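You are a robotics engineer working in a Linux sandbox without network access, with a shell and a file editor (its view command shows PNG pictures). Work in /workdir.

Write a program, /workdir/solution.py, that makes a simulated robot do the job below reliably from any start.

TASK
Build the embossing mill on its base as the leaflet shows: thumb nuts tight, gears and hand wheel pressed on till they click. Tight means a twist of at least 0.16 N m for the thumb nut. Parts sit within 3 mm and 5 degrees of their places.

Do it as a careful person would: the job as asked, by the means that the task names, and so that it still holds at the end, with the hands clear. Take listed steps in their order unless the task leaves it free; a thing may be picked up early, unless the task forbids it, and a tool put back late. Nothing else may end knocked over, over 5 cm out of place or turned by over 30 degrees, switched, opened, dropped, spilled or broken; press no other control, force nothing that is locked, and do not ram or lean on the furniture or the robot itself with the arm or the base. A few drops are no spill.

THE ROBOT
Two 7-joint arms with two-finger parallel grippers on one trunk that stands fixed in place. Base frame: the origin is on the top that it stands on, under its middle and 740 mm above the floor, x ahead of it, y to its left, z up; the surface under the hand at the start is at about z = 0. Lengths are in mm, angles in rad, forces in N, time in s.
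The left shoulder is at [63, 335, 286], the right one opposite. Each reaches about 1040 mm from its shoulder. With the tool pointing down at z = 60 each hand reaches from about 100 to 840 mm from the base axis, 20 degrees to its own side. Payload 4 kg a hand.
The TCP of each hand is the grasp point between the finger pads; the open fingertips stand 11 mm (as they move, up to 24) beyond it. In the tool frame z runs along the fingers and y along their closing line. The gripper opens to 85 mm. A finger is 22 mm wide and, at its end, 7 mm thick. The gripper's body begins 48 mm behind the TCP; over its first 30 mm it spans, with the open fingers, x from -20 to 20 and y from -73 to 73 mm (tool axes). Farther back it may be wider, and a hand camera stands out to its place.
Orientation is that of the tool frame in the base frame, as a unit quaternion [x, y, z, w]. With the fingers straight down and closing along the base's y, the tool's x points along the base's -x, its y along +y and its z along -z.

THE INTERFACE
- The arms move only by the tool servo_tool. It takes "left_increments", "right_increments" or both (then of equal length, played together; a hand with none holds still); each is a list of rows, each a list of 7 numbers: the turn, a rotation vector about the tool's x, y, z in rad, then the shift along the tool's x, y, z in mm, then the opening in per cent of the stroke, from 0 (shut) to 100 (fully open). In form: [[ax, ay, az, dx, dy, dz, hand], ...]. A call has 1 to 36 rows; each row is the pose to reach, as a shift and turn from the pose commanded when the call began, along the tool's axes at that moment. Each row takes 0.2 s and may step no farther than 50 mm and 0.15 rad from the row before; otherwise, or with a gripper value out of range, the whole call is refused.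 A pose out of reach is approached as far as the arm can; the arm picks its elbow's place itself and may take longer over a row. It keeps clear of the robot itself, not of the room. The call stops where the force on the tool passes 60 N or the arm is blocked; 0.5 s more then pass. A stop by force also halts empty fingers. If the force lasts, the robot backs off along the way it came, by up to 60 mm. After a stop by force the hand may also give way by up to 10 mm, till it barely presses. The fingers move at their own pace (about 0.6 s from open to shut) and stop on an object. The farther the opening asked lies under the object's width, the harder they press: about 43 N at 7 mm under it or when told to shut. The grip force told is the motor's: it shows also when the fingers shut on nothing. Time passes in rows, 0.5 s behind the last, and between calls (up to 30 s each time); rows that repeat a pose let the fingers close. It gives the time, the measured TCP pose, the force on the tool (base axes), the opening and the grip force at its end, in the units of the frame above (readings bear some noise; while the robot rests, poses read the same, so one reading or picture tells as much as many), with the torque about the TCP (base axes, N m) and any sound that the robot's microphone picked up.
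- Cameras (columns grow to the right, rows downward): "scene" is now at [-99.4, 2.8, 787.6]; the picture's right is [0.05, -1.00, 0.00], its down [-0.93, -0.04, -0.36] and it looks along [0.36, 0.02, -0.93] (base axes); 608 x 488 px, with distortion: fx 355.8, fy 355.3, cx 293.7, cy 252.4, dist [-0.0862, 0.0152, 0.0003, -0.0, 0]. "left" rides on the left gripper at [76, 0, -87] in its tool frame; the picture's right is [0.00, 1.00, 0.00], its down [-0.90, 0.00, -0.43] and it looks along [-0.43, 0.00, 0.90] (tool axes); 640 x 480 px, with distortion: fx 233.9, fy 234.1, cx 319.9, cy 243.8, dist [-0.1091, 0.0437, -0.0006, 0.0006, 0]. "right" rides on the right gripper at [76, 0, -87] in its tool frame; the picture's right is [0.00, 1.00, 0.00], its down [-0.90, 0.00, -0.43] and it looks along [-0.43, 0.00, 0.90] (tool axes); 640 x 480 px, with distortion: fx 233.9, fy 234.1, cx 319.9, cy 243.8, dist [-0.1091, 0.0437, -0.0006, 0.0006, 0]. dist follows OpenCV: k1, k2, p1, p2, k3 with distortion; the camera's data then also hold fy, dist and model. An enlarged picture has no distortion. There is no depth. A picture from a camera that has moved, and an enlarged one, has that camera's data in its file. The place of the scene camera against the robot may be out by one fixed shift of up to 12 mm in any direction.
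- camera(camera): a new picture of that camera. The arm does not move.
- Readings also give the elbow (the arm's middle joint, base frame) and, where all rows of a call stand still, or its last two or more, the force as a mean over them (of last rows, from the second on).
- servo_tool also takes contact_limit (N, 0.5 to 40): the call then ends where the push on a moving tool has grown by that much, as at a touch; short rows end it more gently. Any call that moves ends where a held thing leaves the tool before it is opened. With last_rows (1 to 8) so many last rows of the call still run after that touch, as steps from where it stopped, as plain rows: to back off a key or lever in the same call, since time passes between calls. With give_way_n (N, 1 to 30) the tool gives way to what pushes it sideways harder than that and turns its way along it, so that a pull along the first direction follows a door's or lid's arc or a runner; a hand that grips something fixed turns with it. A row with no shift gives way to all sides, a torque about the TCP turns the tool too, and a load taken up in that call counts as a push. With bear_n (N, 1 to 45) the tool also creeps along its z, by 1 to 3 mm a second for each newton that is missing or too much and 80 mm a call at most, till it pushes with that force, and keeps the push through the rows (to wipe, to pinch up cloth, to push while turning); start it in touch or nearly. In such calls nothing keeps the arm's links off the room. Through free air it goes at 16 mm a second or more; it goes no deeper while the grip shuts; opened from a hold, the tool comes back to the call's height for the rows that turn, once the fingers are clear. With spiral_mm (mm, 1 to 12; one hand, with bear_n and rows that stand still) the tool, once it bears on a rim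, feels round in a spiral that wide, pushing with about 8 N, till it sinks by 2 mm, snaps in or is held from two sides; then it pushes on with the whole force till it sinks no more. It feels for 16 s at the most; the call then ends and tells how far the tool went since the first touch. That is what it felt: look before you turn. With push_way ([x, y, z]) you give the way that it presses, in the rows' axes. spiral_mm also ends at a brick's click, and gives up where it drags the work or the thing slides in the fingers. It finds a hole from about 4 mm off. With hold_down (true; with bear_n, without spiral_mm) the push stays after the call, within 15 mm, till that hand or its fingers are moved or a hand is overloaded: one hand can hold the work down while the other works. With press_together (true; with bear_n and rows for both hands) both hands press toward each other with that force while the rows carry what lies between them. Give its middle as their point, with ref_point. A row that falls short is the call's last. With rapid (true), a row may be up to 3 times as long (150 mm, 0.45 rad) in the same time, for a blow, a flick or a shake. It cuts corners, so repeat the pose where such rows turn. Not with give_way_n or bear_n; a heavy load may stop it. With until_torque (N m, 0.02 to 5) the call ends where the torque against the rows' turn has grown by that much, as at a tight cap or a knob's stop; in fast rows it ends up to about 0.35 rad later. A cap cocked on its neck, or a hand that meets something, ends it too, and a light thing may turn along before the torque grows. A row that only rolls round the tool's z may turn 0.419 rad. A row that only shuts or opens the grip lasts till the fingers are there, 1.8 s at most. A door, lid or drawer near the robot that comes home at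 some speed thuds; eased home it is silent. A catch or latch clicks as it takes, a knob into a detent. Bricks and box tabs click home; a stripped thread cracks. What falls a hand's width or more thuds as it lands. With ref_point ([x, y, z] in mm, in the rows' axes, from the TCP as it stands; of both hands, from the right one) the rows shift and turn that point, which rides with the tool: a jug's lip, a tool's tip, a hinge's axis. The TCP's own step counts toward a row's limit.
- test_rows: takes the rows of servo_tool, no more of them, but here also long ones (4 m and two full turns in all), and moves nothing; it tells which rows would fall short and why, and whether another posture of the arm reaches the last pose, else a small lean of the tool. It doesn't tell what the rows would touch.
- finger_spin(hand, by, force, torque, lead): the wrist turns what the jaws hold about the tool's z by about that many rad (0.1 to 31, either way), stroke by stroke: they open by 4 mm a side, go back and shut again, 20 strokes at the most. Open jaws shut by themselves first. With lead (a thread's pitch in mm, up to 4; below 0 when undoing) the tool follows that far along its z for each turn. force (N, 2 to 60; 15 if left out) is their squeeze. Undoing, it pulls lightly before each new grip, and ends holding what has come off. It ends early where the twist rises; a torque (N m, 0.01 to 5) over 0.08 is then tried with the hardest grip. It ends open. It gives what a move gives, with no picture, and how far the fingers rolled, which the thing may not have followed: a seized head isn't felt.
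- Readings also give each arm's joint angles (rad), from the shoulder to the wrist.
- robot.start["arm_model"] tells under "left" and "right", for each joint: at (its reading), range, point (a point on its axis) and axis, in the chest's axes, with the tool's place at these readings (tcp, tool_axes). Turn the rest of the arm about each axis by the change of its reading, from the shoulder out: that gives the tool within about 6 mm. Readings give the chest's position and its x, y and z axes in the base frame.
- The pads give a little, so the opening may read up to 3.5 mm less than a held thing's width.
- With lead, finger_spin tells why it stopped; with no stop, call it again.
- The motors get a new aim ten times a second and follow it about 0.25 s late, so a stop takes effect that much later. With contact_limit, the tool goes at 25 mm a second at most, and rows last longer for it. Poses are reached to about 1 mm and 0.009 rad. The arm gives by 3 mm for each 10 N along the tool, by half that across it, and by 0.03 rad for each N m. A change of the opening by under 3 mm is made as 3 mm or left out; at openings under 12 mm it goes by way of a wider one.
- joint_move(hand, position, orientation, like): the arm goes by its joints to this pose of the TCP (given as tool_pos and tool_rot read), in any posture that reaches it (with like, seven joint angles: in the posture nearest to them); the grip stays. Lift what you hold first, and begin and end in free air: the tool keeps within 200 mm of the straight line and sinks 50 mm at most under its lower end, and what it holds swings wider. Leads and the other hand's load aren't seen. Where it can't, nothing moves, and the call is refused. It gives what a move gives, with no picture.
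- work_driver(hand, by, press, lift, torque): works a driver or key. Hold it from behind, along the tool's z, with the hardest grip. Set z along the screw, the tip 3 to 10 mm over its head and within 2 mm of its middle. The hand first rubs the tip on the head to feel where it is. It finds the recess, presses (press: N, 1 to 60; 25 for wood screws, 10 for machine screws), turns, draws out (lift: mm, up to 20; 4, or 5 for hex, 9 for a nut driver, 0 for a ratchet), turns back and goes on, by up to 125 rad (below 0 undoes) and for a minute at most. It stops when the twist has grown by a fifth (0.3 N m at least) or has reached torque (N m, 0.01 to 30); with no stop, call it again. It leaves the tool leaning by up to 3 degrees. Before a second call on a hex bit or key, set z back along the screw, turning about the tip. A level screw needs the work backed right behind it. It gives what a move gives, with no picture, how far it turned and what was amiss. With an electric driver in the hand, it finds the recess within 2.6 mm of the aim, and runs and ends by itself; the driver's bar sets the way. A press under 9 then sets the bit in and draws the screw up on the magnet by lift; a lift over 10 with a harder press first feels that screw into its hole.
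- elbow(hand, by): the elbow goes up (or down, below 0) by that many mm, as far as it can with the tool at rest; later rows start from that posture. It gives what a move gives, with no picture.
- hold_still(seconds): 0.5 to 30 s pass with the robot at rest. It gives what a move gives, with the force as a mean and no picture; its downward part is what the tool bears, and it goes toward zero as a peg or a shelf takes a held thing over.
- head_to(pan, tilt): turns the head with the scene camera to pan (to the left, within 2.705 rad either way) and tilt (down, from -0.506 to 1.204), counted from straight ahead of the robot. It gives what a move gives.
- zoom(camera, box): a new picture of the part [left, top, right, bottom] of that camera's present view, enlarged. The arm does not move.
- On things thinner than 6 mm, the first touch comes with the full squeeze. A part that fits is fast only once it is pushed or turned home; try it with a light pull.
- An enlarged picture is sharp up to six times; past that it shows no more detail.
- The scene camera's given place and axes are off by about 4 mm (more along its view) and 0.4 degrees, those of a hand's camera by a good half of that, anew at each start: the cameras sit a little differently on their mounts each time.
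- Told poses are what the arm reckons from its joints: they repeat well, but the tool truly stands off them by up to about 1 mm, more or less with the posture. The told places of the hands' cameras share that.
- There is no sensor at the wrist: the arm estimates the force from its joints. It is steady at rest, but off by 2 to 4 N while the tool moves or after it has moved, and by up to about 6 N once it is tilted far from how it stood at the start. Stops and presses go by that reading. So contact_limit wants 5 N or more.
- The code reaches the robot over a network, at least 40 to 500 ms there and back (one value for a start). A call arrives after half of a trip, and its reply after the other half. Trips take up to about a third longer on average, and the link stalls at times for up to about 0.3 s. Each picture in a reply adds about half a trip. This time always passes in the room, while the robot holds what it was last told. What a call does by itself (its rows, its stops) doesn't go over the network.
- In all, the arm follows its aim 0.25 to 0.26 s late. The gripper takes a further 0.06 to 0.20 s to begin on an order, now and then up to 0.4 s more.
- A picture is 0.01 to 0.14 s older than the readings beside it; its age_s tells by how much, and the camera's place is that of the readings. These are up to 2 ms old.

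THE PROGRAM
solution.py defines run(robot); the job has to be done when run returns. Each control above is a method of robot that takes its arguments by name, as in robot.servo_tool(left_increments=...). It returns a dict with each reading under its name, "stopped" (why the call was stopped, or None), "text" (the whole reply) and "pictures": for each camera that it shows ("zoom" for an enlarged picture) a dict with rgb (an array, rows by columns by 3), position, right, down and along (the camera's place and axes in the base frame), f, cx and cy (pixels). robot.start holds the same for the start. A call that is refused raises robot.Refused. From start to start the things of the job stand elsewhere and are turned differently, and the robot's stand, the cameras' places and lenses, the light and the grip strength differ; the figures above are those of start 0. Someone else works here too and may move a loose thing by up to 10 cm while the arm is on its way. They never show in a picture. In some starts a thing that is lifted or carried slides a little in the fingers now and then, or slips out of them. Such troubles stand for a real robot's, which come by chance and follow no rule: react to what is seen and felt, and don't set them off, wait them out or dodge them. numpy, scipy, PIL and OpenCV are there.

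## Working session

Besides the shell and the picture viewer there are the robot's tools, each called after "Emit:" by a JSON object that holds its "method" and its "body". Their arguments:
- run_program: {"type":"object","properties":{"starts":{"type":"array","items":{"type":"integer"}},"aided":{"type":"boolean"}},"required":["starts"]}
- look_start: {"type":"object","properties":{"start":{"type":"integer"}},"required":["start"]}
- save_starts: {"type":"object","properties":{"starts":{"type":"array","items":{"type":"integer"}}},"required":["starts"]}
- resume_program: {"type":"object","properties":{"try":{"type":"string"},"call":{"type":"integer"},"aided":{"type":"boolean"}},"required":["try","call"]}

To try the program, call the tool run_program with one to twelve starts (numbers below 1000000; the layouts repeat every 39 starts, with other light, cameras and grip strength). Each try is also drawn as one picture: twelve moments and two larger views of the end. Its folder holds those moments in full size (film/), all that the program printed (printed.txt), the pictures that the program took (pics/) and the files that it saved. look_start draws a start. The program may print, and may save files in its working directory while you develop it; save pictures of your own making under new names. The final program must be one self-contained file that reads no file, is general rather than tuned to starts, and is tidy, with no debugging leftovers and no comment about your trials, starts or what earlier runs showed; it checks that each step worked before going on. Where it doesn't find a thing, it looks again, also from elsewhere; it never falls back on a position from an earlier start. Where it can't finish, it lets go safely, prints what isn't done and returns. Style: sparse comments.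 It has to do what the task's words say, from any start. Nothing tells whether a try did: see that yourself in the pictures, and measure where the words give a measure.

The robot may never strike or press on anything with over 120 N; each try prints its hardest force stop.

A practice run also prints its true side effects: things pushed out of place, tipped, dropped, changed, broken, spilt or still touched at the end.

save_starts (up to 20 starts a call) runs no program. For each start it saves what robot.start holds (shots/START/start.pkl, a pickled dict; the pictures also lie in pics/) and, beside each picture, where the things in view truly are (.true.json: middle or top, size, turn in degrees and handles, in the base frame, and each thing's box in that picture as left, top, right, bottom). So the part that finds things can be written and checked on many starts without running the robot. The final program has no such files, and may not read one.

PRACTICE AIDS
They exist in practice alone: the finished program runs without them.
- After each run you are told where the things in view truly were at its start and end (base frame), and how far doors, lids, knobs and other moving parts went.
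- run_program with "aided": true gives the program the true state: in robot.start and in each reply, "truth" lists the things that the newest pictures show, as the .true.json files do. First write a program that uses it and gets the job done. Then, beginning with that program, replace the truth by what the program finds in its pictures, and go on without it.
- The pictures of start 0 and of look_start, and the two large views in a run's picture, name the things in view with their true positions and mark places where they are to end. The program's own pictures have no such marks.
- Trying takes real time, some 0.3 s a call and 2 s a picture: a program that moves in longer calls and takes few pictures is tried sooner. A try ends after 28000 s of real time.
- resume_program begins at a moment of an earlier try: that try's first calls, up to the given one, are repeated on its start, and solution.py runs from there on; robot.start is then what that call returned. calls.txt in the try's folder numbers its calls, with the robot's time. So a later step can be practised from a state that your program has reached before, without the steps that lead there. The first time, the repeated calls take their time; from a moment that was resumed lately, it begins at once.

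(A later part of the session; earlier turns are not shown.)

```bash
cd /workdir; cat src/00_head.py src/10_shapes.py src/20_vision.py src/30_parts.py
```

```text
"""Builds the embossing mill: finds each part, plans a grasp that also suits its seat, fits it and checks it."""
import collections
import contextlib
import copy
import functools
import itertools

import cv2
import numpy as np
from numpy import pi
from numpy.linalg import inv, norm
from scipy.optimize import least_squares
from scipy.spatial import cKDTree
from scipy.spatial.transform import Rotation

X, Y, Z = np.eye(3)


class Trouble(Exception):
    """A step did not work; it may be tried again."""


class Hopeless(Exception):
    """Every way to go on has been tried."""


@contextlib.contextmanager
def excused():
    try:
        yield
    except Trouble as trouble:
        print(f'{trouble}; trying another way')


def frame(R=np.eye(3), p=(0, 0, 0)):
    T = np.eye(4)
    T[:3, :3], T[:3, 3] = R, p
    return T


def shift(*p):
    return frame(p=np.ravel(p))


def turn(vector):
    return frame(Rotation.from_rotvec(vector).as_matrix())


def nudge(x):
    return shift(x[:3]) @ turn(x[3:6])


def carry(T, points):
    return np.asarray(points, float) @ T[:3, :3].T + T[:3, 3]


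def unit(v):
    return v / norm(v, axis=-1, keepdims=True)


def rotvec(T):
    return Rotation.from_matrix(T[..., :3, :3]).as_rotvec()


def angle(A, B):
    """By how much two poses are turned against each other."""
    return np.arccos(np.clip(((A[..., :3, :3] * B[..., :3, :3]).sum((-1, -2)) - 1) / 2, -1, 1))


def apart(A, B):
    return norm(A[..., :3, 3] - B[..., :3, 3], axis=-1)


def between(A, B, t):
    return frame(A[:3, :3], A[:3, 3] + t * (B[:3, 3] - A[:3, 3])) @ turn(t * rotvec(inv(A) @ B))


def spaced(lo, hi, step):
    n = max(1, int(round((hi - lo) / step)))
    return lo + (np.arange(n) + 0.5) * (hi - lo) / n


# ---------------------------------------------------------------- shapes

class Solid:
    """A box, or a cylinder along one axis, given by its bounds."""

    def __init__(self, x, y, z, axis=None, edged=True, painted=True):
        self.lo, self.hi = np.array([v if np.ndim(v) else (-v, v) for v in (x, y, z)], float).T
        self.mid, self.half = (self.lo + self.hi) / 2, (self.hi - self.lo) / 2
        self.axis, self.edged, self.painted = axis, edged, painted
        if axis is not None:
            self.across = [(axis + 1) % 3, (axis + 2) % 3]
            self.radius = self.half[self.across[0]]

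    def distance(self, points):
        d = [np.abs(points[..., i] - self.mid[i]) for i in range(3)]
        if self.axis is None:
            d = [v - h for v, h in zip(d, self.half)]
        else:
            d = [np.sqrt(sum(d[i] ** 2 for i in self.across)) - self.radius, d[self.axis] - self.half[self.axis]]
        return np.sqrt(sum(np.maximum(v, 0) ** 2 for v in d)) + np.minimum(functools.reduce(np.maximum, d), 0)

    def hides(self, points, eye, grow):
        start, way = points - self.mid, eye - points + 1e-9
        a, b = (-self.half - grow - start) / way, (self.half + grow - start) / way
        enter, leave = np.maximum(np.minimum(a, b).max(1), 0), np.minimum(np.maximum(a, b).min(1), 1)
        if self.axis is not None:
            s, w = start[:, self.across], way[:, self.across]
            t = np.clip(-(s * w).sum(1) / (w * w).sum(1), enter, leave)
            return (enter < leave) & (norm(s + t[:, None] * w, axis=1) < self.radius + grow)
        return enter < leave

    def ring(self, angles):
        u, v = np.eye(3)[self.across]
        return np.outer(np.cos(angles), u) + np.outer(np.sin(angles), v)

    def corners(self):
        if self.axis is None:
            return self.mid + self.half * np.array(list(itertools.product((-1, 1), repeat=3)))
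        rim = self.mid + self.radius * self.ring(spaced(0, 2 * pi, 0.3))
        along = np.eye(3)[self.axis] * self.half
        return np.vstack([rim - along, rim + along])

    def edges(self, step):
        if self.axis is None:
            pairs = itertools.combinations(self.corners(), 2)
            return np.vstack([segment(a, b, step, 1.5) for a, b in pairs if np.count_nonzero(np.abs(a - b) > 1e-6) == 1])
        angles = spaced(0, 2 * pi, min(step / self.radius, 0.26))
        along = np.eye(3)[self.axis] * self.half
        return np.vstack([np.c_[self.mid + s * along + self.radius * self.ring(angles), self.ring(angles + pi / 2)] for s in (-1, 1)])

    def flanks(self, eye, step):
        d = (eye - self.mid)[self.across]
        if norm(d) < 1.05 * self.radius:
            return np.zeros((0, 6))
        angles = np.arctan2(d[1], d[0]) + np.array([-1, 1]) * np.arccos(self.radius / norm(d))
        along = np.eye(3)[self.axis] * self.half
        return np.vstack([segment(p - along, p + along, step, 0.7) for p in self.mid + self.radius * self.ring(angles)])

    def skin(self, step):
        grid = [np.linspace(a, b, int(np.ceil((b - a) / step)) + 1) for a, b in zip(self.lo, self.hi)]
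        points = np.stack(np.meshgrid(*grid), -1).reshape(-1, 3)
        points = points[np.abs(self.distance(points)) < 1e-6]
        if self.axis is None:
            return points
        rim = self.radius * self.ring(spaced(0, 2 * pi, min(step / self.radius, 0.8)))
        axis = self.mid + np.outer(grid[self.axis] - self.mid[self.axis], np.eye(3)[self.axis])
        return np.vstack([points, (axis[:, None] + rim).reshape(-1, 3)])


def rod(radius, z, x=0.0, y=0.0, **more):
    return Solid((x - radius, x + radius), (y - radius, y + radius), z, axis=2, **more)


def axle(radius, y, z=0.0, **more):
    return Solid(radius, y, (z - radius, z + radius), axis=1, **more)


def segment(a, b, step, trim=0.0):
    a, b = np.array(a, float), np.array(b, float)
    length = norm(b - a)
    trim = min(trim, length / 3)
    points = a + np.outer(spaced(trim, length - trim, step), (b - a) / length)
    return np.c_[points, np.tile((b - a) / length, (len(points), 1))]


def polygon(corners, step, trim=0.0):
    return np.vstack([segment(a, b, step, trim) for a, b in zip(corners, np.roll(corners, 1, 0))])


class Shape:
    """Solids less cuts, with the edges that a picture shows of them (rows of point and direction)."""

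    def __init__(self, solids, cuts=(), lines=(), step=2.0):
        self.solids, self.cuts, self.step = solids, cuts, step
        edges = np.vstack([np.zeros((0, 6))] + [s.edges(step) for s in [*solids, *cuts] if s.edged])
        keep = np.abs(self.distance(edges[:, :3])) < 0.05
        for cut in cuts:
            keep &= cut.distance(edges[:, :3]) > -0.05
            if cut.axis == 1:
                keep &= norm((edges[:, :3] - cut.mid)[:, cut.across], axis=1) > cut.radius - 0.05
        self.edges = np.vstack([edges[keep], *lines])
        self.corners = np.vstack([s.corners() for s in solids])
        self.box = Solid(*zip(self.corners.min(0), self.corners.max(0)))
        self.mid, self.radius = self.box.mid, norm(self.corners - self.box.mid, axis=1).max()

    def skin(self):
        return np.vstack([s.skin(np.clip(s.half.min() / 3, 4, 8)) for s in self.solids])

    def distance(self, points):
        return functools.reduce(np.minimum, (s.distance(points) for s in self.solids))

    def hides(self, points, eye, grow):
        hidden = self.box.hides(points, eye, grow + 0.2)
        if hidden.any():
            hidden[hidden] = np.any([s.hides(points[hidden], eye, grow) & (s.distance(eye) > 8) for s in self.solids], 0)
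        return hidden

    def outline(self, eye):
        round_ones = [s.flanks(eye, self.step) for s in self.solids if s.edged and s.axis is not None]
        edges = np.vstack([self.edges, *round_ones])
        return edges[~self.hides(edges[:, :3], eye, -0.15)]


def distances(points, obstacles, limit):
    """From each point to the nearest of the (shape, pose) obstacles, told up to the limit."""
    flat = np.ascontiguousarray(points.reshape(-1, 3).T)
    least, lo, hi = np.full(flat.shape[1], float(limit)), flat.min(1, initial=np.inf), flat.max(1, initial=-np.inf)
    poses = np.array([pose for _, pose in obstacles]).reshape(-1, 4, 4)
    mids, halves = (np.array([getattr(shape.box, a) for shape, _ in obstacles]).reshape(-1, 3, 1) for a in ('mid', 'half'))
    centres, extents = poses[:, :3, 3] + (poses[:, :3, :3] @ mids)[..., 0], (np.abs(poses[:, :3, :3]) @ halves)[..., 0] + limit
    for i in np.flatnonzero(((centres + extents > lo) & (centres - extents < hi)).all(1)):
        local = poses[i, :3, :3].T @ (flat - poses[i, :3, 3:])
        x, y, z = np.abs(local - mids[i]) < halves[i] + limit
        near = np.flatnonzero(x & y & z)
        if len(near):
            least[near] = np.minimum(least[near], obstacles[i][0].distance(local[:, near].T))
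    return least.reshape(points.shape[:-1])


def block(x, y, z, axis=None):
    return Shape([Solid(x, y, z, axis, edged=False)])


def strut(a, b, radius):
    z = unit(np.subtract(b, a))
    x = unit(np.cross(np.eye(3)[np.argmin(np.abs(z))], z))
    return block(radius, radius, (0, norm(np.subtract(b, a))), 2), frame(np.c_[x, np.cross(z, x), z], a)


# ---------------------------------------------------------------- pictures

def camera_frame(picture):
    axes = np.array([picture['right'], picture['down'], picture['along']]).T
    return frame(Rotation.from_matrix(axes).as_matrix(), picture['position'])


class View:
    """An enlarged (so undistorted) picture, and the things known to stand in its way."""

    def __init__(self, picture, correction=np.eye(4), blockers=()):
        self.told = camera_frame(picture)
        self.pose = self.told @ correction
        self.f, self.centre = picture['f'], np.array([picture['cx'], picture['cy']])
        self.image = cv2.GaussianBlur(picture['rgb'].astype(np.float32), (0, 0), 0.8)
        self.size = np.array(self.image.shape[1::-1])
        self.blockers = list(blockers)

    @property
    def eye(self):
        return self.pose[:3, 3]

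    def project(self, points):
        c = (points - self.eye) @ self.pose[:3, :3]
        return self.f * c[..., :2] / np.maximum(c[..., 2:], 1.0) + self.centre

    def ground(self, pixels, height):
        rays = ((pixels - self.centre) / self.f) @ self.pose[:3, :2].T + self.pose[:3, 2]
        return self.eye + rays * (height - self.eye[2]) / np.minimum(rays[..., 2:], -0.02)

    def window(self, zoom, corner):
        part = copy.copy(self)
        part.f, part.centre = self.f * zoom, (self.centre + 0.5) * zoom - 0.5 - corner
        return part

    def sample(self, pixels):
        return cv2.remap(self.image, pixels.astype(np.float32), None, cv2.INTER_LINEAR, borderMode=cv2.BORDER_REPLICATE)

    def shows(self, points, others=()):
        pixels = self.project(points)
        seen = ((pixels > 3) & (pixels < self.size - 4)).all(1)
        for shape, pose in [*self.blockers, *others]:
            index = np.flatnonzero(seen)
            if len(index):
                local = inv(pose)
                seen[index] = ~shape.hides(carry(local, points[index]), carry(local, self.eye), 0.5)
        return seen


def find_edges(view, shape, pose, reach, others=()):
    """For each visible edge point: the picture's edge within reach (mm) across it, and how clear that is."""
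    edges = shape.outline(carry(inv(pose), view.eye))
    edges = edges[view.shows(carry(pose, edges[:, :3]), others)]
    scale = view.f / norm(carry(pose, shape.mid) - view.eye)
    pixels = view.project(carry(pose, edges[:, :3]))
    along = view.project(carry(pose, edges[:, :3] + 0.1 * edges[:, 3:])) - pixels
    keep = norm(along, axis=1) > 0.02 * scale
    points, pixels, along = edges[keep, :3], pixels[keep], unit(along[keep])
    normal = along[:, ::-1] * (1, -1)
    if not len(points):
        return points, normal, np.zeros(0), np.zeros(0), np.zeros(0), scale
    n = int(np.clip(np.ceil(reach * scale), 2, 60))
    offsets = np.arange(-n - 2, n + 3)
    across = pixels[:, None] + normal[:, None] * offsets[:, None]
    profile = np.mean([view.sample(across + k * along[:, None]) for k in (-1.5, 0, 1.5)], 0)
    slope = norm(profile[:, 2:] - profile[:, :-2], axis=2) / np.sqrt(profile[:, 1:-1].mean(2) / 128 + 0.1)
    before, here, after = slope[:, :-2], slope[:, 1:-1], slope[:, 2:]
    clear = np.where((here >= before) & (here > after), here ** 2 / (here ** 2 + 12.0 ** 2), 0)
    best = np.argmax(clear * np.exp(-(offsets[2:-2] / n) ** 2), 1)
    before, here, after, clear = (a[np.arange(len(best)), best] for a in (before, here, after, clear))
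    offset = best - n + np.clip(0.5 * (after - before) / np.maximum(2 * here - before - after, 1e-6), -0.5, 0.5)
    return points, normal, (normal * pixels).sum(1) + offset, clear, offset, scale


def align(views, shape, poses_of, sigma, reaches, others=()):
    """The parameters, spread by sigma about zero, for which poses_of lays the shape on the views' edges."""
    sigma = np.asarray(sigma, float)
    x = np.zeros(len(sigma))
    for reach in reaches:
        found = [find_edges(v, shape, T, reach, others) for v, T in zip(views, poses_of(x))]
        weight = np.concatenate([f[3] for f in found])
        if weight.sum() < 5:
            break
        width = np.concatenate([np.full(len(f[3]), max(0.3 * reach, 0.6 / f[5])) for f in found])

        def misses(x):
            return np.concatenate([((v.project(carry(T, f[0])) * f[1]).sum(1) - f[2]) / f[5]
                                   for v, T, f in zip(views, poses_of(x), found)]) / width

        miss = misses(x)
        J = np.stack([(misses(x + step) - miss) * 1e3 for step in np.diag(sigma) * 1e-3], 1)
        u = np.zeros(len(x))
        for _ in range(6):
            w = 0.3 * weight / (1 + (miss + J @ u) ** 2) ** 1.5
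            u = -np.linalg.solve(J.T @ (J * w[:, None]) + np.eye(len(x)), J.T @ (w * miss) + x / sigma)
        x = x + u * sigma
    return x


def fit_pose(views, shape, pose, sigma, reaches, axes=np.eye(4), others=()):
    """The pose moved onto the views' edges; sigma holds for shifts and turns along the given axes."""
    pivot = frame(axes[:3, :3], carry(pose, shape.mid))
    rest = inv(pivot) @ pose
    x = align(views, shape, lambda x: [pivot @ nudge(x) @ rest] * len(views), sigma, reaches, others)
    return pivot @ nudge(x) @ rest


def edge_score(view, shape, pose, others=()):
    """How much of the visible outline lies on edges, each direction counting alike, and what share of it is visible."""
    points, normal, _, clear, offset, scale = find_edges(view, shape, pose, 1.0, others)
    if len(points) < 8:
        return 0.0, 0.0
    on_edge = np.sqrt(clear) * np.exp(-(offset / max(0.6 * scale, 1.3)) ** 2)
    alike = ((normal @ normal.T) ** 8).mean(1)
    return np.average(on_edge, weights=1 / (alike + 0.1)), len(points) / len(shape.outline(carry(inv(pose), view.eye)))


# ---------------------------------------------------------------- the kit
# Mill frame: origin under the middle of the base, x along the feed, y along the rollers, the gears at -y.

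PLATE, POST_TOP, PEG_TOP, LOWER_AXIS, UPPER_AXIS, TOOTH = 14.0, 144.0, 34.0, 54.0, 94.0, 2 * pi / 22
THREAD, PITCH, TWIST, CRADLE_HEIGHT = 8.0, 1.25, 0.24, 6.0
POSTS = [(x, y) for y in (70, -70) for x in (30, -30)]
TRIANGLE = np.array([[0, -94, PLATE], [8, -85, PLATE], [-8, -85, PLATE]])
HALF_TURN = [np.eye(4), turn(Z * pi)]


def rolls(axis, n):
    return [turn(axis * 2 * pi * k / n) for k in range(n)]


class Pinch:
    """Two opposite faces, or lines, that the pads can take: their middle, closing axis, width and extent."""

    def __init__(self, middle, axis, width, half, pose=np.eye(4)):
        grid = np.stack(np.meshgrid(*[spaced(-h, h, 1.5) for h in half]), -1).reshape(-1, 3)
        self.points, self.axis, self.width = carry(pose, grid + middle), pose[:3, :3] @ axis, width


def box_pinches(solid):
    return [Pinch(solid.mid, axis, 2 * solid.half @ axis, solid.half * (1 - axis)) for axis in np.eye(3) if solid.half @ axis < 36]


def disc_pinches(radius, z, flat, collar=0.0):
    across = [Pinch(Z * np.mean(z), Y, 2 * radius, (flat, 0, np.ptp(z) / 2), T) for T in rolls(Z, 24)[:12]]
    return across + [Pinch(Z * (np.mean(z) - collar / 2), Z, np.ptp(z) + collar, (0.7 * radius, 0.7 * radius, 0))]


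class Kind:
    """A sort of part. twins: turns that leave it as good on its seat; rests: how it can lie: the usual way,
    a quarter turn from it, the others; span: the turn after which it looks the same lying the usual way;
    entry: its way out of the seat until it is free; drop: how far above the seat it may be let go;
    bare: how far the fingertips should stay above its underside; levels: the heights it lies at, the usual one first."""

    def __init__(self, name, colour, shape, pinches=(), twins=HALF_TURN, rests=(), span=pi, entry=0.0, drop=0.0, trim='steel',
                 lookalikes=HALF_TURN[:1], bare=1.5, levels=(0,)):
        self.name, self.colour, self.trim, self.shape, self.pinches = name, colour, trim, shape, pinches
        self.twins, self.span, self.entry, self.drop, self.lookalikes, self.bare = twins, span, entry, drop, lookalikes, bare
        self.round, self.detail, self.levels, self.rests = len(twins) > 20, shape, levels, []
        for vector in [0 * Z, *rests]:
            T = turn(vector) @ shift(-shape.mid)
            self.rests.append(shift(0, 0, -carry(T, shape.corners)[:, 2].min()) @ T)

    def rest_of(self, pose):
        return int(np.argmax([max((rest @ T)[2, :3] @ pose[2, :3] for T in self.twins) for rest in self.rests]))

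    def laid(self, rest):
        """The poses in this rest that differ by more than a turn about the vertical."""
        return list({tuple(np.round((self.rests[rest] @ T)[2, :3], 2) + 0): self.rests[rest] @ T for T in self.twins}.values())

    def height(self, pose):
        return max(carry(pose, s.corners())[:, 2].max() for s in self.shape.solids if s.painted)


def bar(name, colour, height, grooves, flips, **more):
    body = Solid(42, 10, (0, height))
    cuts = [rod(4.7, (0, height), x) for x in (-30, 30)] + [axle(6.3, 10, z) for z in grooves]
    lips = [segment((x, -10, z), (x, 10, z), 2, 1.5) for x in (-6.3, 6.3) for z in grooves]
    twins = HALF_TURN + [shift(0, 0, height) @ turn(X * pi) @ T for T in HALF_TURN if flips]
    rests = [Y * pi / 2, X * pi / 2] + [X * pi] * (not flips)
    return Kind(name, colour, Shape([body], cuts, lips), box_pinches(body), twins, rests, **more)


def roller(name, colour, end, **more):
    ends = [axle(6, (59, 83), painted=False), axle(6, (-83, -59), painted=False), axle(4.5, (-end, -83), painted=False)]
    leans = [turn(Y * a) for a in (0, 0.17, -0.17, 0.34, -0.34)]
    pinches = [Pinch(0 * X, X, 31.2, (0, 45, 0), T) for T in leans]
    return Kind(name, colour, Shape([axle(16.3, 59)] + ends), pinches, leans, span=2 * pi, lookalikes=HALF_TURN,
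                levels=(CRADLE_HEIGHT - 0.6, -0.6), **more)


def gear(name, colour, entry):
    angles = (np.arange(22)[:, None] * TOOTH + [-0.09, -0.035, 0.035, 0.09]).ravel()
    rim = np.tile([18, 21.5, 21.5, 18], 22)[:, None] * np.c_[np.cos(angles), np.sin(angles), 0 * angles]
    shape = Shape([rod(21.3, (0, 12), edged=False)], [rod(4.9, (0, 12))], [polygon(rim + Z * z, 2) for z in (0, 12)])
    return Kind(name, colour, shape, disc_pinches(20.2, (0, 12), 4.5), rolls(Z, 22), [X * pi / 2], TOOTH, entry, lookalikes=rolls(Z, 44)[:2])


def base_shape():
    solids = [Solid(79.6, 94.6, (0, PLATE))]
    for x, y in POSTS:
        a, b = np.sign([x, y])
        solids += [rod(4, (PLATE, POST_TOP - 2), x, y, painted=False), rod(2.9, (POST_TOP - 2, POST_TOP), x, y, painted=False),
                   rod(4, (PLATE, PEG_TOP - 3), 50 * a, 36 * b, painted=False), rod(5, (PLATE, 16), 68 * a, 83 * b, painted=False)]
    return Shape(solids, step=3)


TABLE_TOP, TABLE_FOOT, HANDLE = Solid(27, 57, (48, 55)), Solid(14, 48, (0, 24)), Solid(8, 25, (8, 32), painted=False)
BASE = Kind('base', 'plate', base_shape())
LEAFLET = Shape([Solid((-8, 25), 211, (0, 297), edged=False), Solid((25, 110), 150, (50, 200), edged=False)])
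FEED_TABLE = Kind('feed table', 'grey', Shape([TABLE_TOP, Solid(6, 48, (24, 48)), TABLE_FOOT], step=3),
                  [box_pinches(TABLE_TOP)[0], box_pinches(TABLE_FOOT)[0], Pinch(27.5 * Z, Z, 55, (14, 28, 0))],
                  rests=[X * np.arctan(48 / 9), Y * np.arctan(48 / 13), X * pi], entry=PEG_TOP - PLATE, drop=2)
FEED_TABLE.detail = Shape([TABLE_TOP], lines=[segment((-22, y, 55), (22, y, 55), 7) for y in range(-50, 51, 10)], step=2.5)
CHEEK = bar('side cheek', 'green', 40, [40], False, entry=POST_TOP - PLATE, drop=8)
WHITE_BEARING = bar('white bearing', 'white', 40, [0, 40], True, entry=POST_TOP - 54, drop=4)
BLACK_BEARING = bar('black bearing', 'black', 18, [0], False, entry=POST_TOP - 94, drop=12)
PAD = bar('pressure pad', 'red', 8, [], True, entry=POST_TOP - 112, drop=4)
PLAIN_ROLLER = roller('plain roller', 'steel', 113, entry=22, drop=22)
PATTERNED_ROLLER = roller('patterned roller', 'brass', 95, entry=16, drop=3)
BRIDGE = Kind('top bridge', 'green', Shape([Solid(42, 82, (0, 8)), HANDLE], [rod(4.7, (0, 8), x, y) for x, y in POSTS], step=3),
              box_pinches(HANDLE)[:1], entry=POST_TOP - 120, drop=2, trim='black')
NUT = Kind('thumb nut', 'brass', Shape([rod(12.8, (6, 18)), rod(8.2, (0, 6))], [rod(4.35, (0, 18))]),
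           disc_pinches(12.8, (6, 18), 2, 6), rolls(Z, 24), [X * pi / 2, X * pi], span=0.01, entry=POST_TOP - 128, bare=4.5)
YELLOW_GEAR, BLUE_GEAR = gear('yellow gear', 'yellow', 12), gear('blue gear', 'blue', 30)
WHEEL = Kind('hand wheel', 'pink', Shape([rod(28, (4, 18)), rod(9, (0, 4)), rod(3.7, (18, 24), 19, edged=False, painted=False),
                                          rod(6.8, (24, 40), 19, painted=False)], [rod(4.9, (0, 18))]),
             disc_pinches(28, (4, 18), 3), rolls(Z, 24), [Y * pi / 2, Y * (pi + 0.5)], span=2 * pi, entry=18, trim='black')


def on_shaft(y, z):
    return shift(0, y, z) @ turn(X * pi / 2)


STEPS = [
    (FEED_TABLE, [shift(x, 0, PLATE) for x in (50, -50)]),
    (CHEEK, [shift(0, y, PLATE) for y in (70, -70)]),
    (PLAIN_ROLLER, [shift(0, 0, LOWER_AXIS)]),
    (WHITE_BEARING, [shift(0, y, 54) for y in (70, -70)]),
    (PATTERNED_ROLLER, [shift(0, 0, UPPER_AXIS)]),
    (BLACK_BEARING, [shift(0, y, 94) for y in (70, -70)]),
    (PAD, [shift(0, y, 112) for y in (70, -70)]),
    (BRIDGE, [shift(0, 0, 120)]),
    (NUT, [shift(x, y, 128) for x, y in POSTS]),
    (YELLOW_GEAR, [on_shaft(-83, UPPER_AXIS) @ turn(Z * TOOTH / 2)]),
    (BLUE_GEAR, [on_shaft(-83, LOWER_AXIS)]),
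    (WHEEL, [on_shaft(-95, LOWER_AXIS)]),
]
CRADLE = Shape([Solid(54, 52, (0, CRADLE_HEIGHT), edged=False)] +
               [Solid((x - 4, x + 4), (y - 6, y + 6), (0, 9), edged=False) for x in (-52, -20, 20, 52) for y in (-40, 40)])
```

```bash
cd /workdir; cat src/40_detect.py src/45_stereo.py src/60_world.py
```

```text
# ---------------------------------------------------------------- finding things

# Ranges of lightness, redness and blueness, as logarithms of the ratio to the bench top's own colour.
COLOURS = {
    'bench': ((-0.9, 0.3), (-0.05, 0.05), (-0.04, 0.05)),
    'white': ((0.15, 1.2), (0.07, 0.22), (-0.24, -0.09)),
    'grey': ((-0.25, 0.42), (0.09, 0.22), (-0.16, -0.04)),
    'steel': ((-0.35, 1.3), (0.09, 0.24), (-0.2, -0.04)),
    'wood': ((-0.3, 0.5), (0.22, 0.3), (-0.4, -0.28)),
    'black': ((-2.5, -0.2), (0.09, 0.25), (-0.18, -0.02)),
    'green': ((-0.9, 0.5), (-0.55, -0.15), (-0.3, -0.08)),
    'red': ((-1.8, 0.0), (0.75, 1.8), (-0.35, -0.03)),
    'brass': ((-0.9, 0.4), (0.22, 0.5), (-1.3, -0.5)),
    'yellow': ((-0.3, 0.7), (0.2, 0.55), (-1.9, -0.6)),
    'blue': ((-1.2, 0.0), (-0.7, -0.15), (0.22, 0.8)),
    'pink': ((-0.9, 0.3), (0.5, 1.1), (0.03, 0.4)),
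}


def shades(rgb):
    log = np.log(rgb + 8)
    return np.stack([log[..., 1], log[..., 0] - log[..., 1], log[..., 2] - log[..., 1]], -1)


def paint(mask, view, corners, value):
    if (carry(inv(view.pose), corners)[:, 2] > 5).any():
        pixels = np.clip(view.project(corners), -2e4, 2e4)
        cv2.fillConvexPoly(mask, cv2.convexHull(np.round(pixels * 4).astype(np.int32)), value, shift=2)


class Colours:
    """Tells for each pixel of a view how well it goes with each colour."""

    def __init__(self, view, over_bench):
        self.view, self.over_bench, self.masks = view, over_bench, {}
        shade = shades(view.image)
        some = shade[self.free(0) > 0][::7] if self.free(0).sum() > 500 else shade[::5, ::5].reshape(-1, 3)
        blueness = some[:, 2] - some[:, 1]
        shade -= np.median(some[blueness >= min(np.median(blueness), np.percentile(blueness, 85) - 0.05)], 0)
        miss = {}
        for name, ranges in COLOURS.items():
            lo, hi = np.array(ranges, np.float32).T
            off = np.maximum(np.maximum(lo - shade, shade - hi), 0) / np.float32([0.12, 0.035, 0.035])
            miss[name] = norm(off, axis=-1)
        for name in ('white', 'grey', 'steel'):
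            # Where the picture is clipped, the pale colours look alike.
            miss[name] *= np.clip((250 - view.image.min(-1)) / 12, 0, 1)
        least = np.min(list(miss.values()), 0)
        self.fits = {name: np.exp(-(m - least) ** 2) for name, m in miss.items()}
        self.fits['plate'], self.fits['white'] = self.fits['white'], self.fits['white'] * self.paler(shade)

    def paler(self, shade):
        """How clearly each pixel is paler than the bench round it, which glare can bleach too."""
        pale = np.clip(128 + 150 * (shade @ np.float32([1, 1, -1])) * self.free(0), 0, 255)
        zoom = 0.15 * norm(self.view.ground(self.view.size / 2, 0) - self.view.eye) / self.view.f
        small = cv2.resize(np.uint8(pale), tuple(np.clip(self.view.size * zoom, 4, 300).astype(int)), interpolation=cv2.INTER_AREA)
        around = cv2.resize(cv2.medianBlur(small, 15), tuple(self.view.size))
        return np.where(self.free(0) > 0, np.clip((pale - around) / 12, 0, 1), 1)

    def free(self, height):
        """The pixels through which a thing of this height on the bench could be seen."""
        level = int(np.ceil(height / 20)) * 20
        if level not in self.masks:
            pixels = np.stack(np.meshgrid(*[spaced(4, n - 5, 5) for n in self.view.size]), -1)
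            points = self.view.ground(pixels.reshape(-1, 2), level)
            seen = self.over_bench(points)
            seen[seen] = self.view.shows(points[seen])
            self.masks[level] = cv2.resize(np.float32(seen.reshape(pixels.shape[:2])), tuple(self.view.size), interpolation=cv2.INTER_NEAREST)
        return self.masks[level]

    def layers(self, kind, free):
        return cv2.merge([self.fits[kind.colour], free, free * (1 - self.fits[kind.trim])])

    def stencil(self, shape, pose, zoom, corner, size):
        """Weights over the painted faces, the bare ends and the band round the outline, in a window of the shrunken view."""
        window = self.view.window(zoom, corner)
        faces, whole = np.zeros((2, size, size), np.uint8)
        for solid in sorted(shape.solids, key=lambda s: carry(pose, s.mid)[2]):
            corners = carry(pose, solid.corners())
            paint(whole, window, corners, 1)
            paint(faces, window, corners, int(solid.painted))
            if solid.painted:
                on_side = solid.axis is not None and abs(pose[2, solid.axis]) < 0.7
                paint(faces, window, corners[(corners[:, 2] > corners[:, 2].max() - 3) | on_side], 4)
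        band = cv2.dilate(whole, np.ones((7, 7), np.uint8)) - whole
        return [np.float32(m / max(m.sum(), 1)) for m in (faces, whole * (faces == 0), band)]

    def matches(self, kind, rest, near, reach):
        """Poses in which the part, lying in this rest, would explain the patches of its colour; the best first."""
        view, shape = self.view, kind.shape
        middle, free = carry(rest, shape.mid), self.free(kind.height(rest))
        span = 2 * pi if kind.rest_of(rest) else kind.span
        zoom = min(1.0, norm(near - view.eye) / view.f / np.clip(shape.radius / 30, 1.0, 2.5))
        layers = cv2.resize(self.layers(kind, free), None, fx=zoom, fy=zoom, interpolation=cv2.INTER_AREA)
        rows, columns = np.nonzero(cv2.blur(layers[..., 0] * layers[..., 1], (5, 5)) > 0.8)
        spots = view.ground((np.c_[columns, rows] + 0.5) / zoom - 0.5, middle[2])
        spots = spots[norm(spots[:, :2] - near[:2], axis=1) < reach]
        cell, yaws, found = max(50.0, shape.radius), spaced(0, span, max(0.1, 8 / shape.radius)), []
        while len(spots):
            spot = spots[norm(spots - spots[0], axis=1) < cell].mean(0)
            spots = spots[1:][norm(spots[1:] - spot, axis=1) > cell]
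            scale = zoom * view.f / ((spot - view.eye) @ view.pose[:3, 2])
            half, play = int(1.3 * shape.radius * scale) + 6, int(cell * scale)
            corner = np.round((view.project(spot) + 0.5) * zoom - 0.5).astype(int) - half
            hit, seen, wrong = cv2.split(cv2.warpAffine(layers, np.c_[np.eye(2), play - corner], (2 * (half + play) + 1,) * 2))
            hit = hit * seen + (0.2 + 0.5 * hit) * (1 - seen)
            scores = []
            for yaw in yaws:
                faces, ends, band = self.stencil(shape, shift(spot * (1, 1, 0)) @ turn(Z * yaw) @ rest, zoom, corner, 2 * half + 1)
                score = cv2.matchTemplate(hit, faces - band, cv2.TM_CCORR)
                scores.append(score - 0.3 * cv2.matchTemplate(wrong, ends, cv2.TM_CCORR) if ends.any() else score)
            best, which = np.max(scores, 0), np.argmax(scores, 0)
            while best.max() > 0.25:
                row, column = np.unravel_index(best.argmax(), best.shape)
                place = view.ground(view.project(spot) + (np.array([column, row]) - play) / zoom, middle[2])
                found.append((best[row, column], place, yaws[which[row, column]]))
                cv2.circle(best, (int(column), int(row)), int(max(20, 0.6 * shape.radius) * scale), 0, -1)
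        distinct = []
        for score, place, yaw in sorted(found, key=lambda f: -f[0]):
            if all(norm(place - other) > max(20, 0.6 * shape.radius) for _, other, _ in distinct):
                distinct.append((score, place, yaw))
        return [(score, shift(place * (1, 1, 0)) @ turn(Z * yaw) @ rest) for score, place, yaw in distinct]

    def score(self, kind, pose):
        """How well the colour fills the outline and stops at it, and the share of the part that is in sight."""
        view, shape = self.view, kind.shape
        spot, free = carry(pose, shape.mid), self.free(kind.height(pose))
        zoom = min(1.0, norm(spot - view.eye) / view.f / 1.2)
        half = int(1.3 * shape.radius * zoom * view.f / max((spot - view.eye) @ view.pose[:3, 2], 60)) + 6
        corner = np.round((view.project(spot) + 0.5) * zoom - 0.5).astype(int) - half
        faces, ends, band = self.stencil(shape, pose, zoom, corner, 2 * half + 1)
        M = np.c_[zoom * np.eye(2), (zoom - 1) / 2 - corner]
        hit, seen, wrong = cv2.split(cv2.warpAffine(self.layers(kind, free), M, faces.shape))
        share = (seen * faces).sum()
        inside, outside = (hit * seen * faces).sum() / max(share, 0.01), (hit * (0.6 + 0.4 * seen) * band).sum()
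        return inside - outside - 0.3 * (wrong * ends).sum(), share


def relief(views):
    """Points in space for the edges in the first view, at the height where the others agree with it; and their pixels."""
    first = views[0]
    rows, columns = np.nonzero(cv2.Canny(np.uint8(first.image), 14, 36))
    pixels = np.c_[columns, rows][::2 + len(rows) // 30000]
    pixels = pixels[first.shows(first.ground(pixels, POST_TOP + 30))]
    if not len(pixels):
        return np.zeros((0, 3)), pixels
    patches = pixels[:, None] + np.array(list(itertools.product((-2, 0, 2), repeat=2)))

    def pattern(view, where):
        colours = view.sample(where)
        return colours - colours.mean(1, keepdims=True)

    top = first.eye[2]
    depths = 1 / np.linspace(1 / (top + 8), 1 / max(top - POST_TOP - 40, 120), 130)
    wanted, rays = pattern(first, patches), first.ground(patches, top - 1) - first.eye
    costs = np.array([sum(np.abs(pattern(v, v.project(first.eye + rays * d)) - wanted).mean((1, 2)) for v in views[1:]) for d in depths])
    best = costs.argmin(0)
    rival = np.where(np.abs(np.arange(len(depths))[:, None] - best) > 5, costs, np.inf).min(0)
    sure = costs.min(0) < 0.7 * rival
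    return (first.eye + rays[:, 4] * depths[best, None])[sure], pixels[sure]


def clusters(points, radius):
    """Groups of points that could lie on one part of this size, and their middles; the densest first."""
    left = points = points[cKDTree(points).query_ball_point(points, 4, return_length=True) > 3]
    while len(left) >= 12:
        seed = left[cKDTree(left).query_ball_point(left, 0.7 * radius, return_length=True).argmax()]
        left, away = left[norm(left - seed, axis=1) > radius], norm(points - seed, axis=1)
        group = points[away < 1.6 * radius]
        yield group[::len(group) // 120 + 1], points[away < radius].mean(0)


def wrap(shape, points, middle):
    """Poses, begun from every side, that bring the shape's surface onto the points; those that meet most of them first."""
    R = Rotation.random(300, random_state=0).as_matrix()
    place = np.tile(middle, (len(R), 1))
    for spread in (20, 14, 10, 8, 6, 5, 4, 3, 3, 2.5, 2, 2):
        local = (points - place[:, None]) @ R
        miss = shape.distance(local + shape.mid)
        normal = np.stack([shape.distance(local + shape.mid + 0.1 * way) - miss for way in np.eye(3)], -1) / 0.1
        J = np.concatenate([normal, np.cross(local, normal) / shape.radius], -1)
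        weighed = (J / (1 + (miss[..., None] / spread) ** 2) ** 2).transpose(0, 2, 1)
        step = np.linalg.solve(weighed @ J + 0.3 * np.eye(6), weighed @ miss[..., None])[..., 0]
        place = place + (R @ step[:, :3, None])[..., 0]
        R = R @ Rotation.from_rotvec(step[:, 3:] / shape.radius).as_matrix()
    met = np.exp(-(shape.distance((points - place[:, None]) @ R + shape.mid) / 2.5) ** 2).sum(1)
    return [frame(R[i], place[i]) @ shift(-shape.mid) for i in np.argsort(-met)]


# ---------------------------------------------------------------- what stands where

class Thing:
    def __init__(self, kind, pose, eye=None):
        self.kind, self.pose, self.eye = kind, pose, eye
        self.seat, self.score = None, 0.0

    @property
    def body(self):
        return self.kind.shape, self.pose

    @property
    def middle(self):
        return carry(self.pose, self.kind.shape.mid)

    @property
    def points(self):
        return carry(self.pose, self.kind.shape.skin)

    def surround(self, scale):
        return self.middle + scale * (carry(self.pose, self.kind.shape.corners) - self.middle)

    def overlap(self, bodies):
        return -distances(np.vstack([self.points, self.middle]), bodies, 1).min()

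    def same_as(self, other):
        return np.abs(distances(self.points[::7], [other.body], 9)).mean() < 1.5

    def in_line_with(self, other):
        """The share of this thing's picture that the other one covers, in front of it or behind."""
        beyond = self.eye + 2 * (self.points[::5] - self.eye)
        return other.kind.shape.hides(carry(inv(other.pose), beyond), carry(inv(other.pose), self.eye), 0).mean()


def lying(views, kind, pose, spread, others=()):
    """The pose of a thing on the bench, moved onto its edges."""
    reaches = [r for r in (6, 4, 2.5) if r <= spread] + [2, 1.5, 1, 0.7]
    return fit_pose(views, kind.shape, pose, [spread, spread, 0.6, 0.003, 0.003, 0.15], reaches, others=others)


def leaning(views, kind, pose):
    """The same for a thing that may be tilted or propped up."""
    pose = fit_pose(views, kind.shape, pose, [3, 3, 4, 0.1, 0.1, 0.1], [5, 4, 3, 2.5, 2, 1.5, 1, 0.7])
    sunk = -carry(pose, kind.shape.corners)[:, 2].min()
    return lying(views, kind, shift(0, 0, sunk) @ pose, 2) if sunk > 2 else pose


def base_in(view, guess):
    """The base's pose by one view alone, and how well it fits."""
    found = []
    for way in (0 * X, X, -X, Y, -Y):
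        pose = fit_pose([view], BASE.shape, guess @ shift(7 * way), [10, 10, 4, 0.008, 0.008, 0.02], [9, 7, 5, 4, 3, 2, 1.5, 1, 0.6])
        found.append((edge_score(view, BASE.shape, pose)[0], pose))
    return max(found, key=lambda f: f[0])


def hand_eye(views, mill):
    """The correction of the camera's seat and the base's pose that bring the views to agree, if three of them do."""
    start = shift(*mill[:2, 3], 0) @ turn(Z * rotvec(mill)[2])
    sigma = np.array([12, 12, 0.4, 0.001, 0.001, 0.03, 3, 3, 4, 0.006, 0.006, 0.006])

    def expected(view, x):
        return view.told @ inv(nudge(x[6:])) @ inv(view.told) @ start @ nudge(x[:6])

    def miss(view, pose, x):
        local, change = carry(inv(view.told) @ pose, 40 * Z), inv(view.told) @ pose @ inv(expected(view, x)) @ view.told
        return np.r_[(carry(change, local) - local) / (0.6, 0.6, 0.8), rotvec(change) / 0.002]

    seen = [(view, *base_in(view, start)) for view in views]
    good = [(view, pose) for view, score, pose in seen if score > max(0.45, 0.8 * max(s[1] for s in seen))]
    x = sigma * least_squares(lambda u: np.concatenate([u] + [miss(*g, u * sigma) for g in good]), 0 * sigma, loss='soft_l1', f_scale=2).x
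    if sum(np.abs(miss(*g, x)).max() < 4 for g in good) >= 3:
        return nudge(x[6:]), start @ nudge(x[:6])


class World:
    def __init__(self, pan):
        self.mast, self.room, self.furniture, self.things, self.upset = mast(pan), [], [], [], set()
        self.mill, self.bench = np.eye(4), np.array([[0, -420], [580, 420]])

    def over_bench(self, points, margin=0.0):
        local = carry(inv(self.mill), points)[..., :2]
        return ((local > self.bench[0] + margin) & (local < self.bench[1] - margin)).all(-1)

    @property
    def loose(self):
        return [t for t in self.things if t.seat is None]

    @property
    def built(self):
        return [(BASE.shape, self.mill)] + [t.body for t in self.things if t.seat is not None]

    @property
    def fixed(self):
        return self.furniture + self.mast[:1] + self.built

    def spots(self, step, margin):
        return carry(self.mill, [(x, y, 10) for x in spaced(*self.bench[:, 0] + (margin, -margin), step)
                                 for y in spaced(*self.bench[:, 1] + (margin, -margin), step)])

    def known(self, kind):
        return [t for t in self.loose if t.kind is kind]

    def forget(self, thing):
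        self.things = [t for t in self.things if t is not thing]

    def wanted(self, kind):
        return sum(len(seats) for k, seats in STEPS if k is kind) - sum(t.kind is kind and t.seat is not None for t in self.things)

    def obstacles(self, but=None):
        return self.room + self.mast + self.furniture + [(BASE.shape, self.mill)] + [t.body for t in self.things if t is not but]

    def base_shown(self, view):
        colours = Colours(view, self.over_bench)
        found = []
        for _, pose in colours.matches(BASE, np.eye(4), 300 * X, 500)[:4]:
            pose = fit_pose([view], BASE.shape, pose, [8, 8, 8, 0.005, 0.005, 0.1], [8, 6, 4, 3, 2])
            found.append((colours.score(BASE, pose)[0] + 2 * edge_score(view, BASE.shape, pose)[0], pose))
        score, pose = max(found, key=lambda f: f[0], default=(0, None))
        return pose if score > 1.7 else None

    def face_triangle(self, views):
        patch = (TRIANGLE + TRIANGLE.mean(0)) / 2
        redness = [max(shades(v.sample(v.project(carry(self.mill @ T, patch))[None]))[..., 1].mean() for v in views) for T in HALF_TURN]
        self.mill = self.mill @ HALF_TURN[int(np.argmax(redness))]

    def find_room(self, view):
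        """The bench's edges, the walls behind it and beside the gears, and the leaflet that leans behind the mill."""
        self.bench = np.array([[-500, -900], [700, 900]])
        known = Colours(view, self.over_bench).free(0)
        bare = Colours(view, functools.partial(self.over_bench, margin=330)).fits['bench'] * known
        blue = cv2.erode(np.uint8(bare > 0.8), np.ones((3, 3), np.uint8))
        _, labels, stats, _ = cv2.connectedComponentsWithStats(blue)
        rows, columns = np.nonzero(np.isin(labels, 1 + np.flatnonzero(stats[1:, 4] > 0.15 * stats[1:, 4].max())))
        spots = carry(inv(self.mill), view.ground(np.c_[columns, rows], self.mill[2, 3]))[:, :2]
        (front, right), (back, left) = np.percentile(spots, [0.15, 99.85], axis=0) + [[-5], [5]]
        # Glare can bleach the end that no wall shades.
        self.set_room(np.array([[front, right], [back, max(left, -right - 10)]]))
        rim = np.array([(0, y, 0) for y in spaced(-205, 205, 10)] + [(0, y, z) for y in (-210, 210) for z in spaced(5, 125, 6)])
        out = np.where(rim[:, 2:] == 0, -Z, np.sign(rim[:, 1:2]) * Y)
        bare += 0.5 * (1 - known)

        def contrast(T):
            pixels = np.float32(view.project(carry(T, [rim + 6 * out, rim - 6 * out])))
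            return np.subtract(*cv2.remap(bare, pixels, None, cv2.INTER_LINEAR).mean(1))

        places = [self.mill @ shift(x, y, 0) @ turn(Y * pi / 6) for x in range(200, 320, 4) for y in range(-160, 161, 4)]
        self.furniture = [(LEAFLET, max(places, key=contrast))]

    def set_room(self, bench):
        self.bench = (front, right), (back, left) = bench
        walls = [((back, back + 500), 2000, 2000), (2000, (right - 500, right), 2000)]
        next_bench = [((200, back), (left + 40, 2000), (0, 290)), ((front, back), (left + 20, 2000), (0, 60))]
        self.room = [(block(*bounds), self.mill) for bounds in walls + next_bench]

    def guesses(self, colours, kind, near, reach):
        """Poses worth a closer fit."""
        return [pose for pose in self.placings(colours, kind, near, reach) if norm((carry(pose, kind.shape.mid) - near)[:2]) < reach
                and np.greater(colours.score(kind, pose), (0.15, 0.3)).all()]

    def placings(self, colours, kind, near, reach):
        """Where the part's colour shows, and where it was before; a kind that has been upset may lie any way up."""
        ways = None if kind in self.upset else 1
        for rest, level in itertools.product(kind.rests[:ways], kind.levels[:ways]):
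            for _, pose in colours.matches(kind, shift(0, 0, level) @ rest, near, reach)[:self.wanted(kind) + 2]:
                middle = shift(carry(pose, kind.shape.mid))
                yield from [middle @ T @ inv(middle) @ pose for T in HALF_TURN] if kind.rest_of(rest) else [pose @ T for T in kind.lookalikes]
        for thing in self.known(kind):
            errors = np.array(kind.levels) - carry(thing.pose, kind.shape.corners)[:, 2].min()
            yield from (shift(0, 0, min(errors, key=abs) * (np.abs(errors).min() < 3)) @ thing.pose @ T for T in kind.lookalikes)

    def appraise(self, colours, views, kind, pose):
        """The thing at this pose, if it is clear enough; less will do where more than one viewpoint agrees."""
        thing = Thing(kind, pose, views[0].eye)
        (colour, share), edges = colours.score(kind, pose), np.mean([edge_score(view, *thing.body)[0] for view in views])
        lowest, upended = thing.points[:, 2].min(), kind.rest_of(pose) > 0
        flat = max((rest @ T)[2, :3] @ pose[2, :3] for rest in kind.rests for T in kind.twins) > 0.9998 and lowest < kind.levels[0] + 4
        thing.score = (colour + edges) * min(1, 0.4 + 0.7 * share) - 0.12 * (not flat) / len(views) - 0.03 * upended + 0.05 * min(lowest + 1, 0)
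        if min(colour, edges) < 0.3 or lowest < -4 or thing.overlap(self.fixed) > 4.4:
            return None
        if len(views) > 1:
            return thing if edges > 0.42 else None
        if any(thing.same_as(t) and norm(t.eye - thing.eye) > 30 for t in self.known(kind)):
            return thing if thing.score > 0.7 else None
        return thing if thing.score > (1.1 if upended or not flat else 0.85) and lowest < kind.levels[0] + 4 else None

    def candidates(self, colours, near, reach):
        views = [colours.view]
        for kind in (k for k, _ in STEPS if self.wanted(k)):
            for guess in self.guesses(colours, kind, near, reach):
                pose = lying(views, kind, guess, 4)
                yield self.appraise(colours, views, kind, pose)
                if kind in self.upset and reach < 300:
                    yield self.appraise(colours, views, kind, leaning(views, kind, pose))

    def accept(self, found, stale):
        """Takes in the best of the things that were found, as far as they go together."""
        seen = []
        for thing in sorted(filter(None, found), key=lambda t: -t.score):
            room = sum(t.kind is thing.kind for t in seen) < self.wanted(thing.kind)
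            if room and thing.overlap([t.body for t in seen]) < 3 and all(thing.in_line_with(t) < 0.6 for t in seen):
                seen.append(thing)
        keep = [t for t in self.things if t.seat is not None or (t not in stale and t.overlap([s.body for s in seen]) < 3)]
        self.things = keep + seen
        return seen

    def update(self, views, near, reach):
        """Takes in the loose things that the views show within reach of a place."""
        found, stale = [], []
        for view in views:
            colours = Colours(view, functools.partial(self.over_bench, margin=8))
            found += self.candidates(colours, near, reach)
            stale += [t for t in self.loose if norm((t.middle - near)[:2]) < reach - 10 and colours.score(t.kind, t.pose)[1] > 0.7]
        return self.accept(found, stale)

    def trace(self, views, kind, near, reach):
        """Takes in the things of a kind, however they lean or perch, from views that were taken side by side."""
        view, colours = views[0], Colours(views[0], self.over_bench)
        others = [t.body for t in self.loose if t.kind is not kind and t.score > 1.15] + self.fixed + view.blockers
        points, pixels = relief(views)
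        coloured = cv2.dilate(colours.fits[kind.colour], np.ones((5, 5)))[pixels[:, 1], pixels[:, 0]] > 0.5
        points = points[coloured & (points[:, 2] > 5) & self.over_bench(points)]
        points = points[distances(points, others, 4) > 3.5]
        guesses = self.guesses(colours, kind, near, reach)
        starts = [shift(unit(view.eye - pose[:3, 3]) * 8) @ pose for pose in guesses]
        for cluster, middle in itertools.islice(clusters(points, kind.shape.radius), self.wanted(kind) + 2):
            tried = []
            for pose in wrap(kind.shape, cluster, middle - 5 * Z):
                thing = Thing(kind, pose)
                if len(tried) < 8 and thing.points[:, 2].min() > -7 and not any(map(thing.same_as, tried)) and thing.overlap(others) < 9:
                    tried.append(thing)
            starts += [t.pose @ T for t in tried for T in kind.lookalikes[:1 if kind.round else 2]]
        poses = [lying(views, kind, pose, 4) for pose in guesses] + [leaning(views, kind, pose) for pose in starts]
        found = [t for t in (self.appraise(colours, views, kind, pose) for pose in poses) if t and t.overlap(others) < 6]
        return self.accept(found, [t for t in self.known(kind) if any(t.in_line_with(other) > 0.3 for other in found)])
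```

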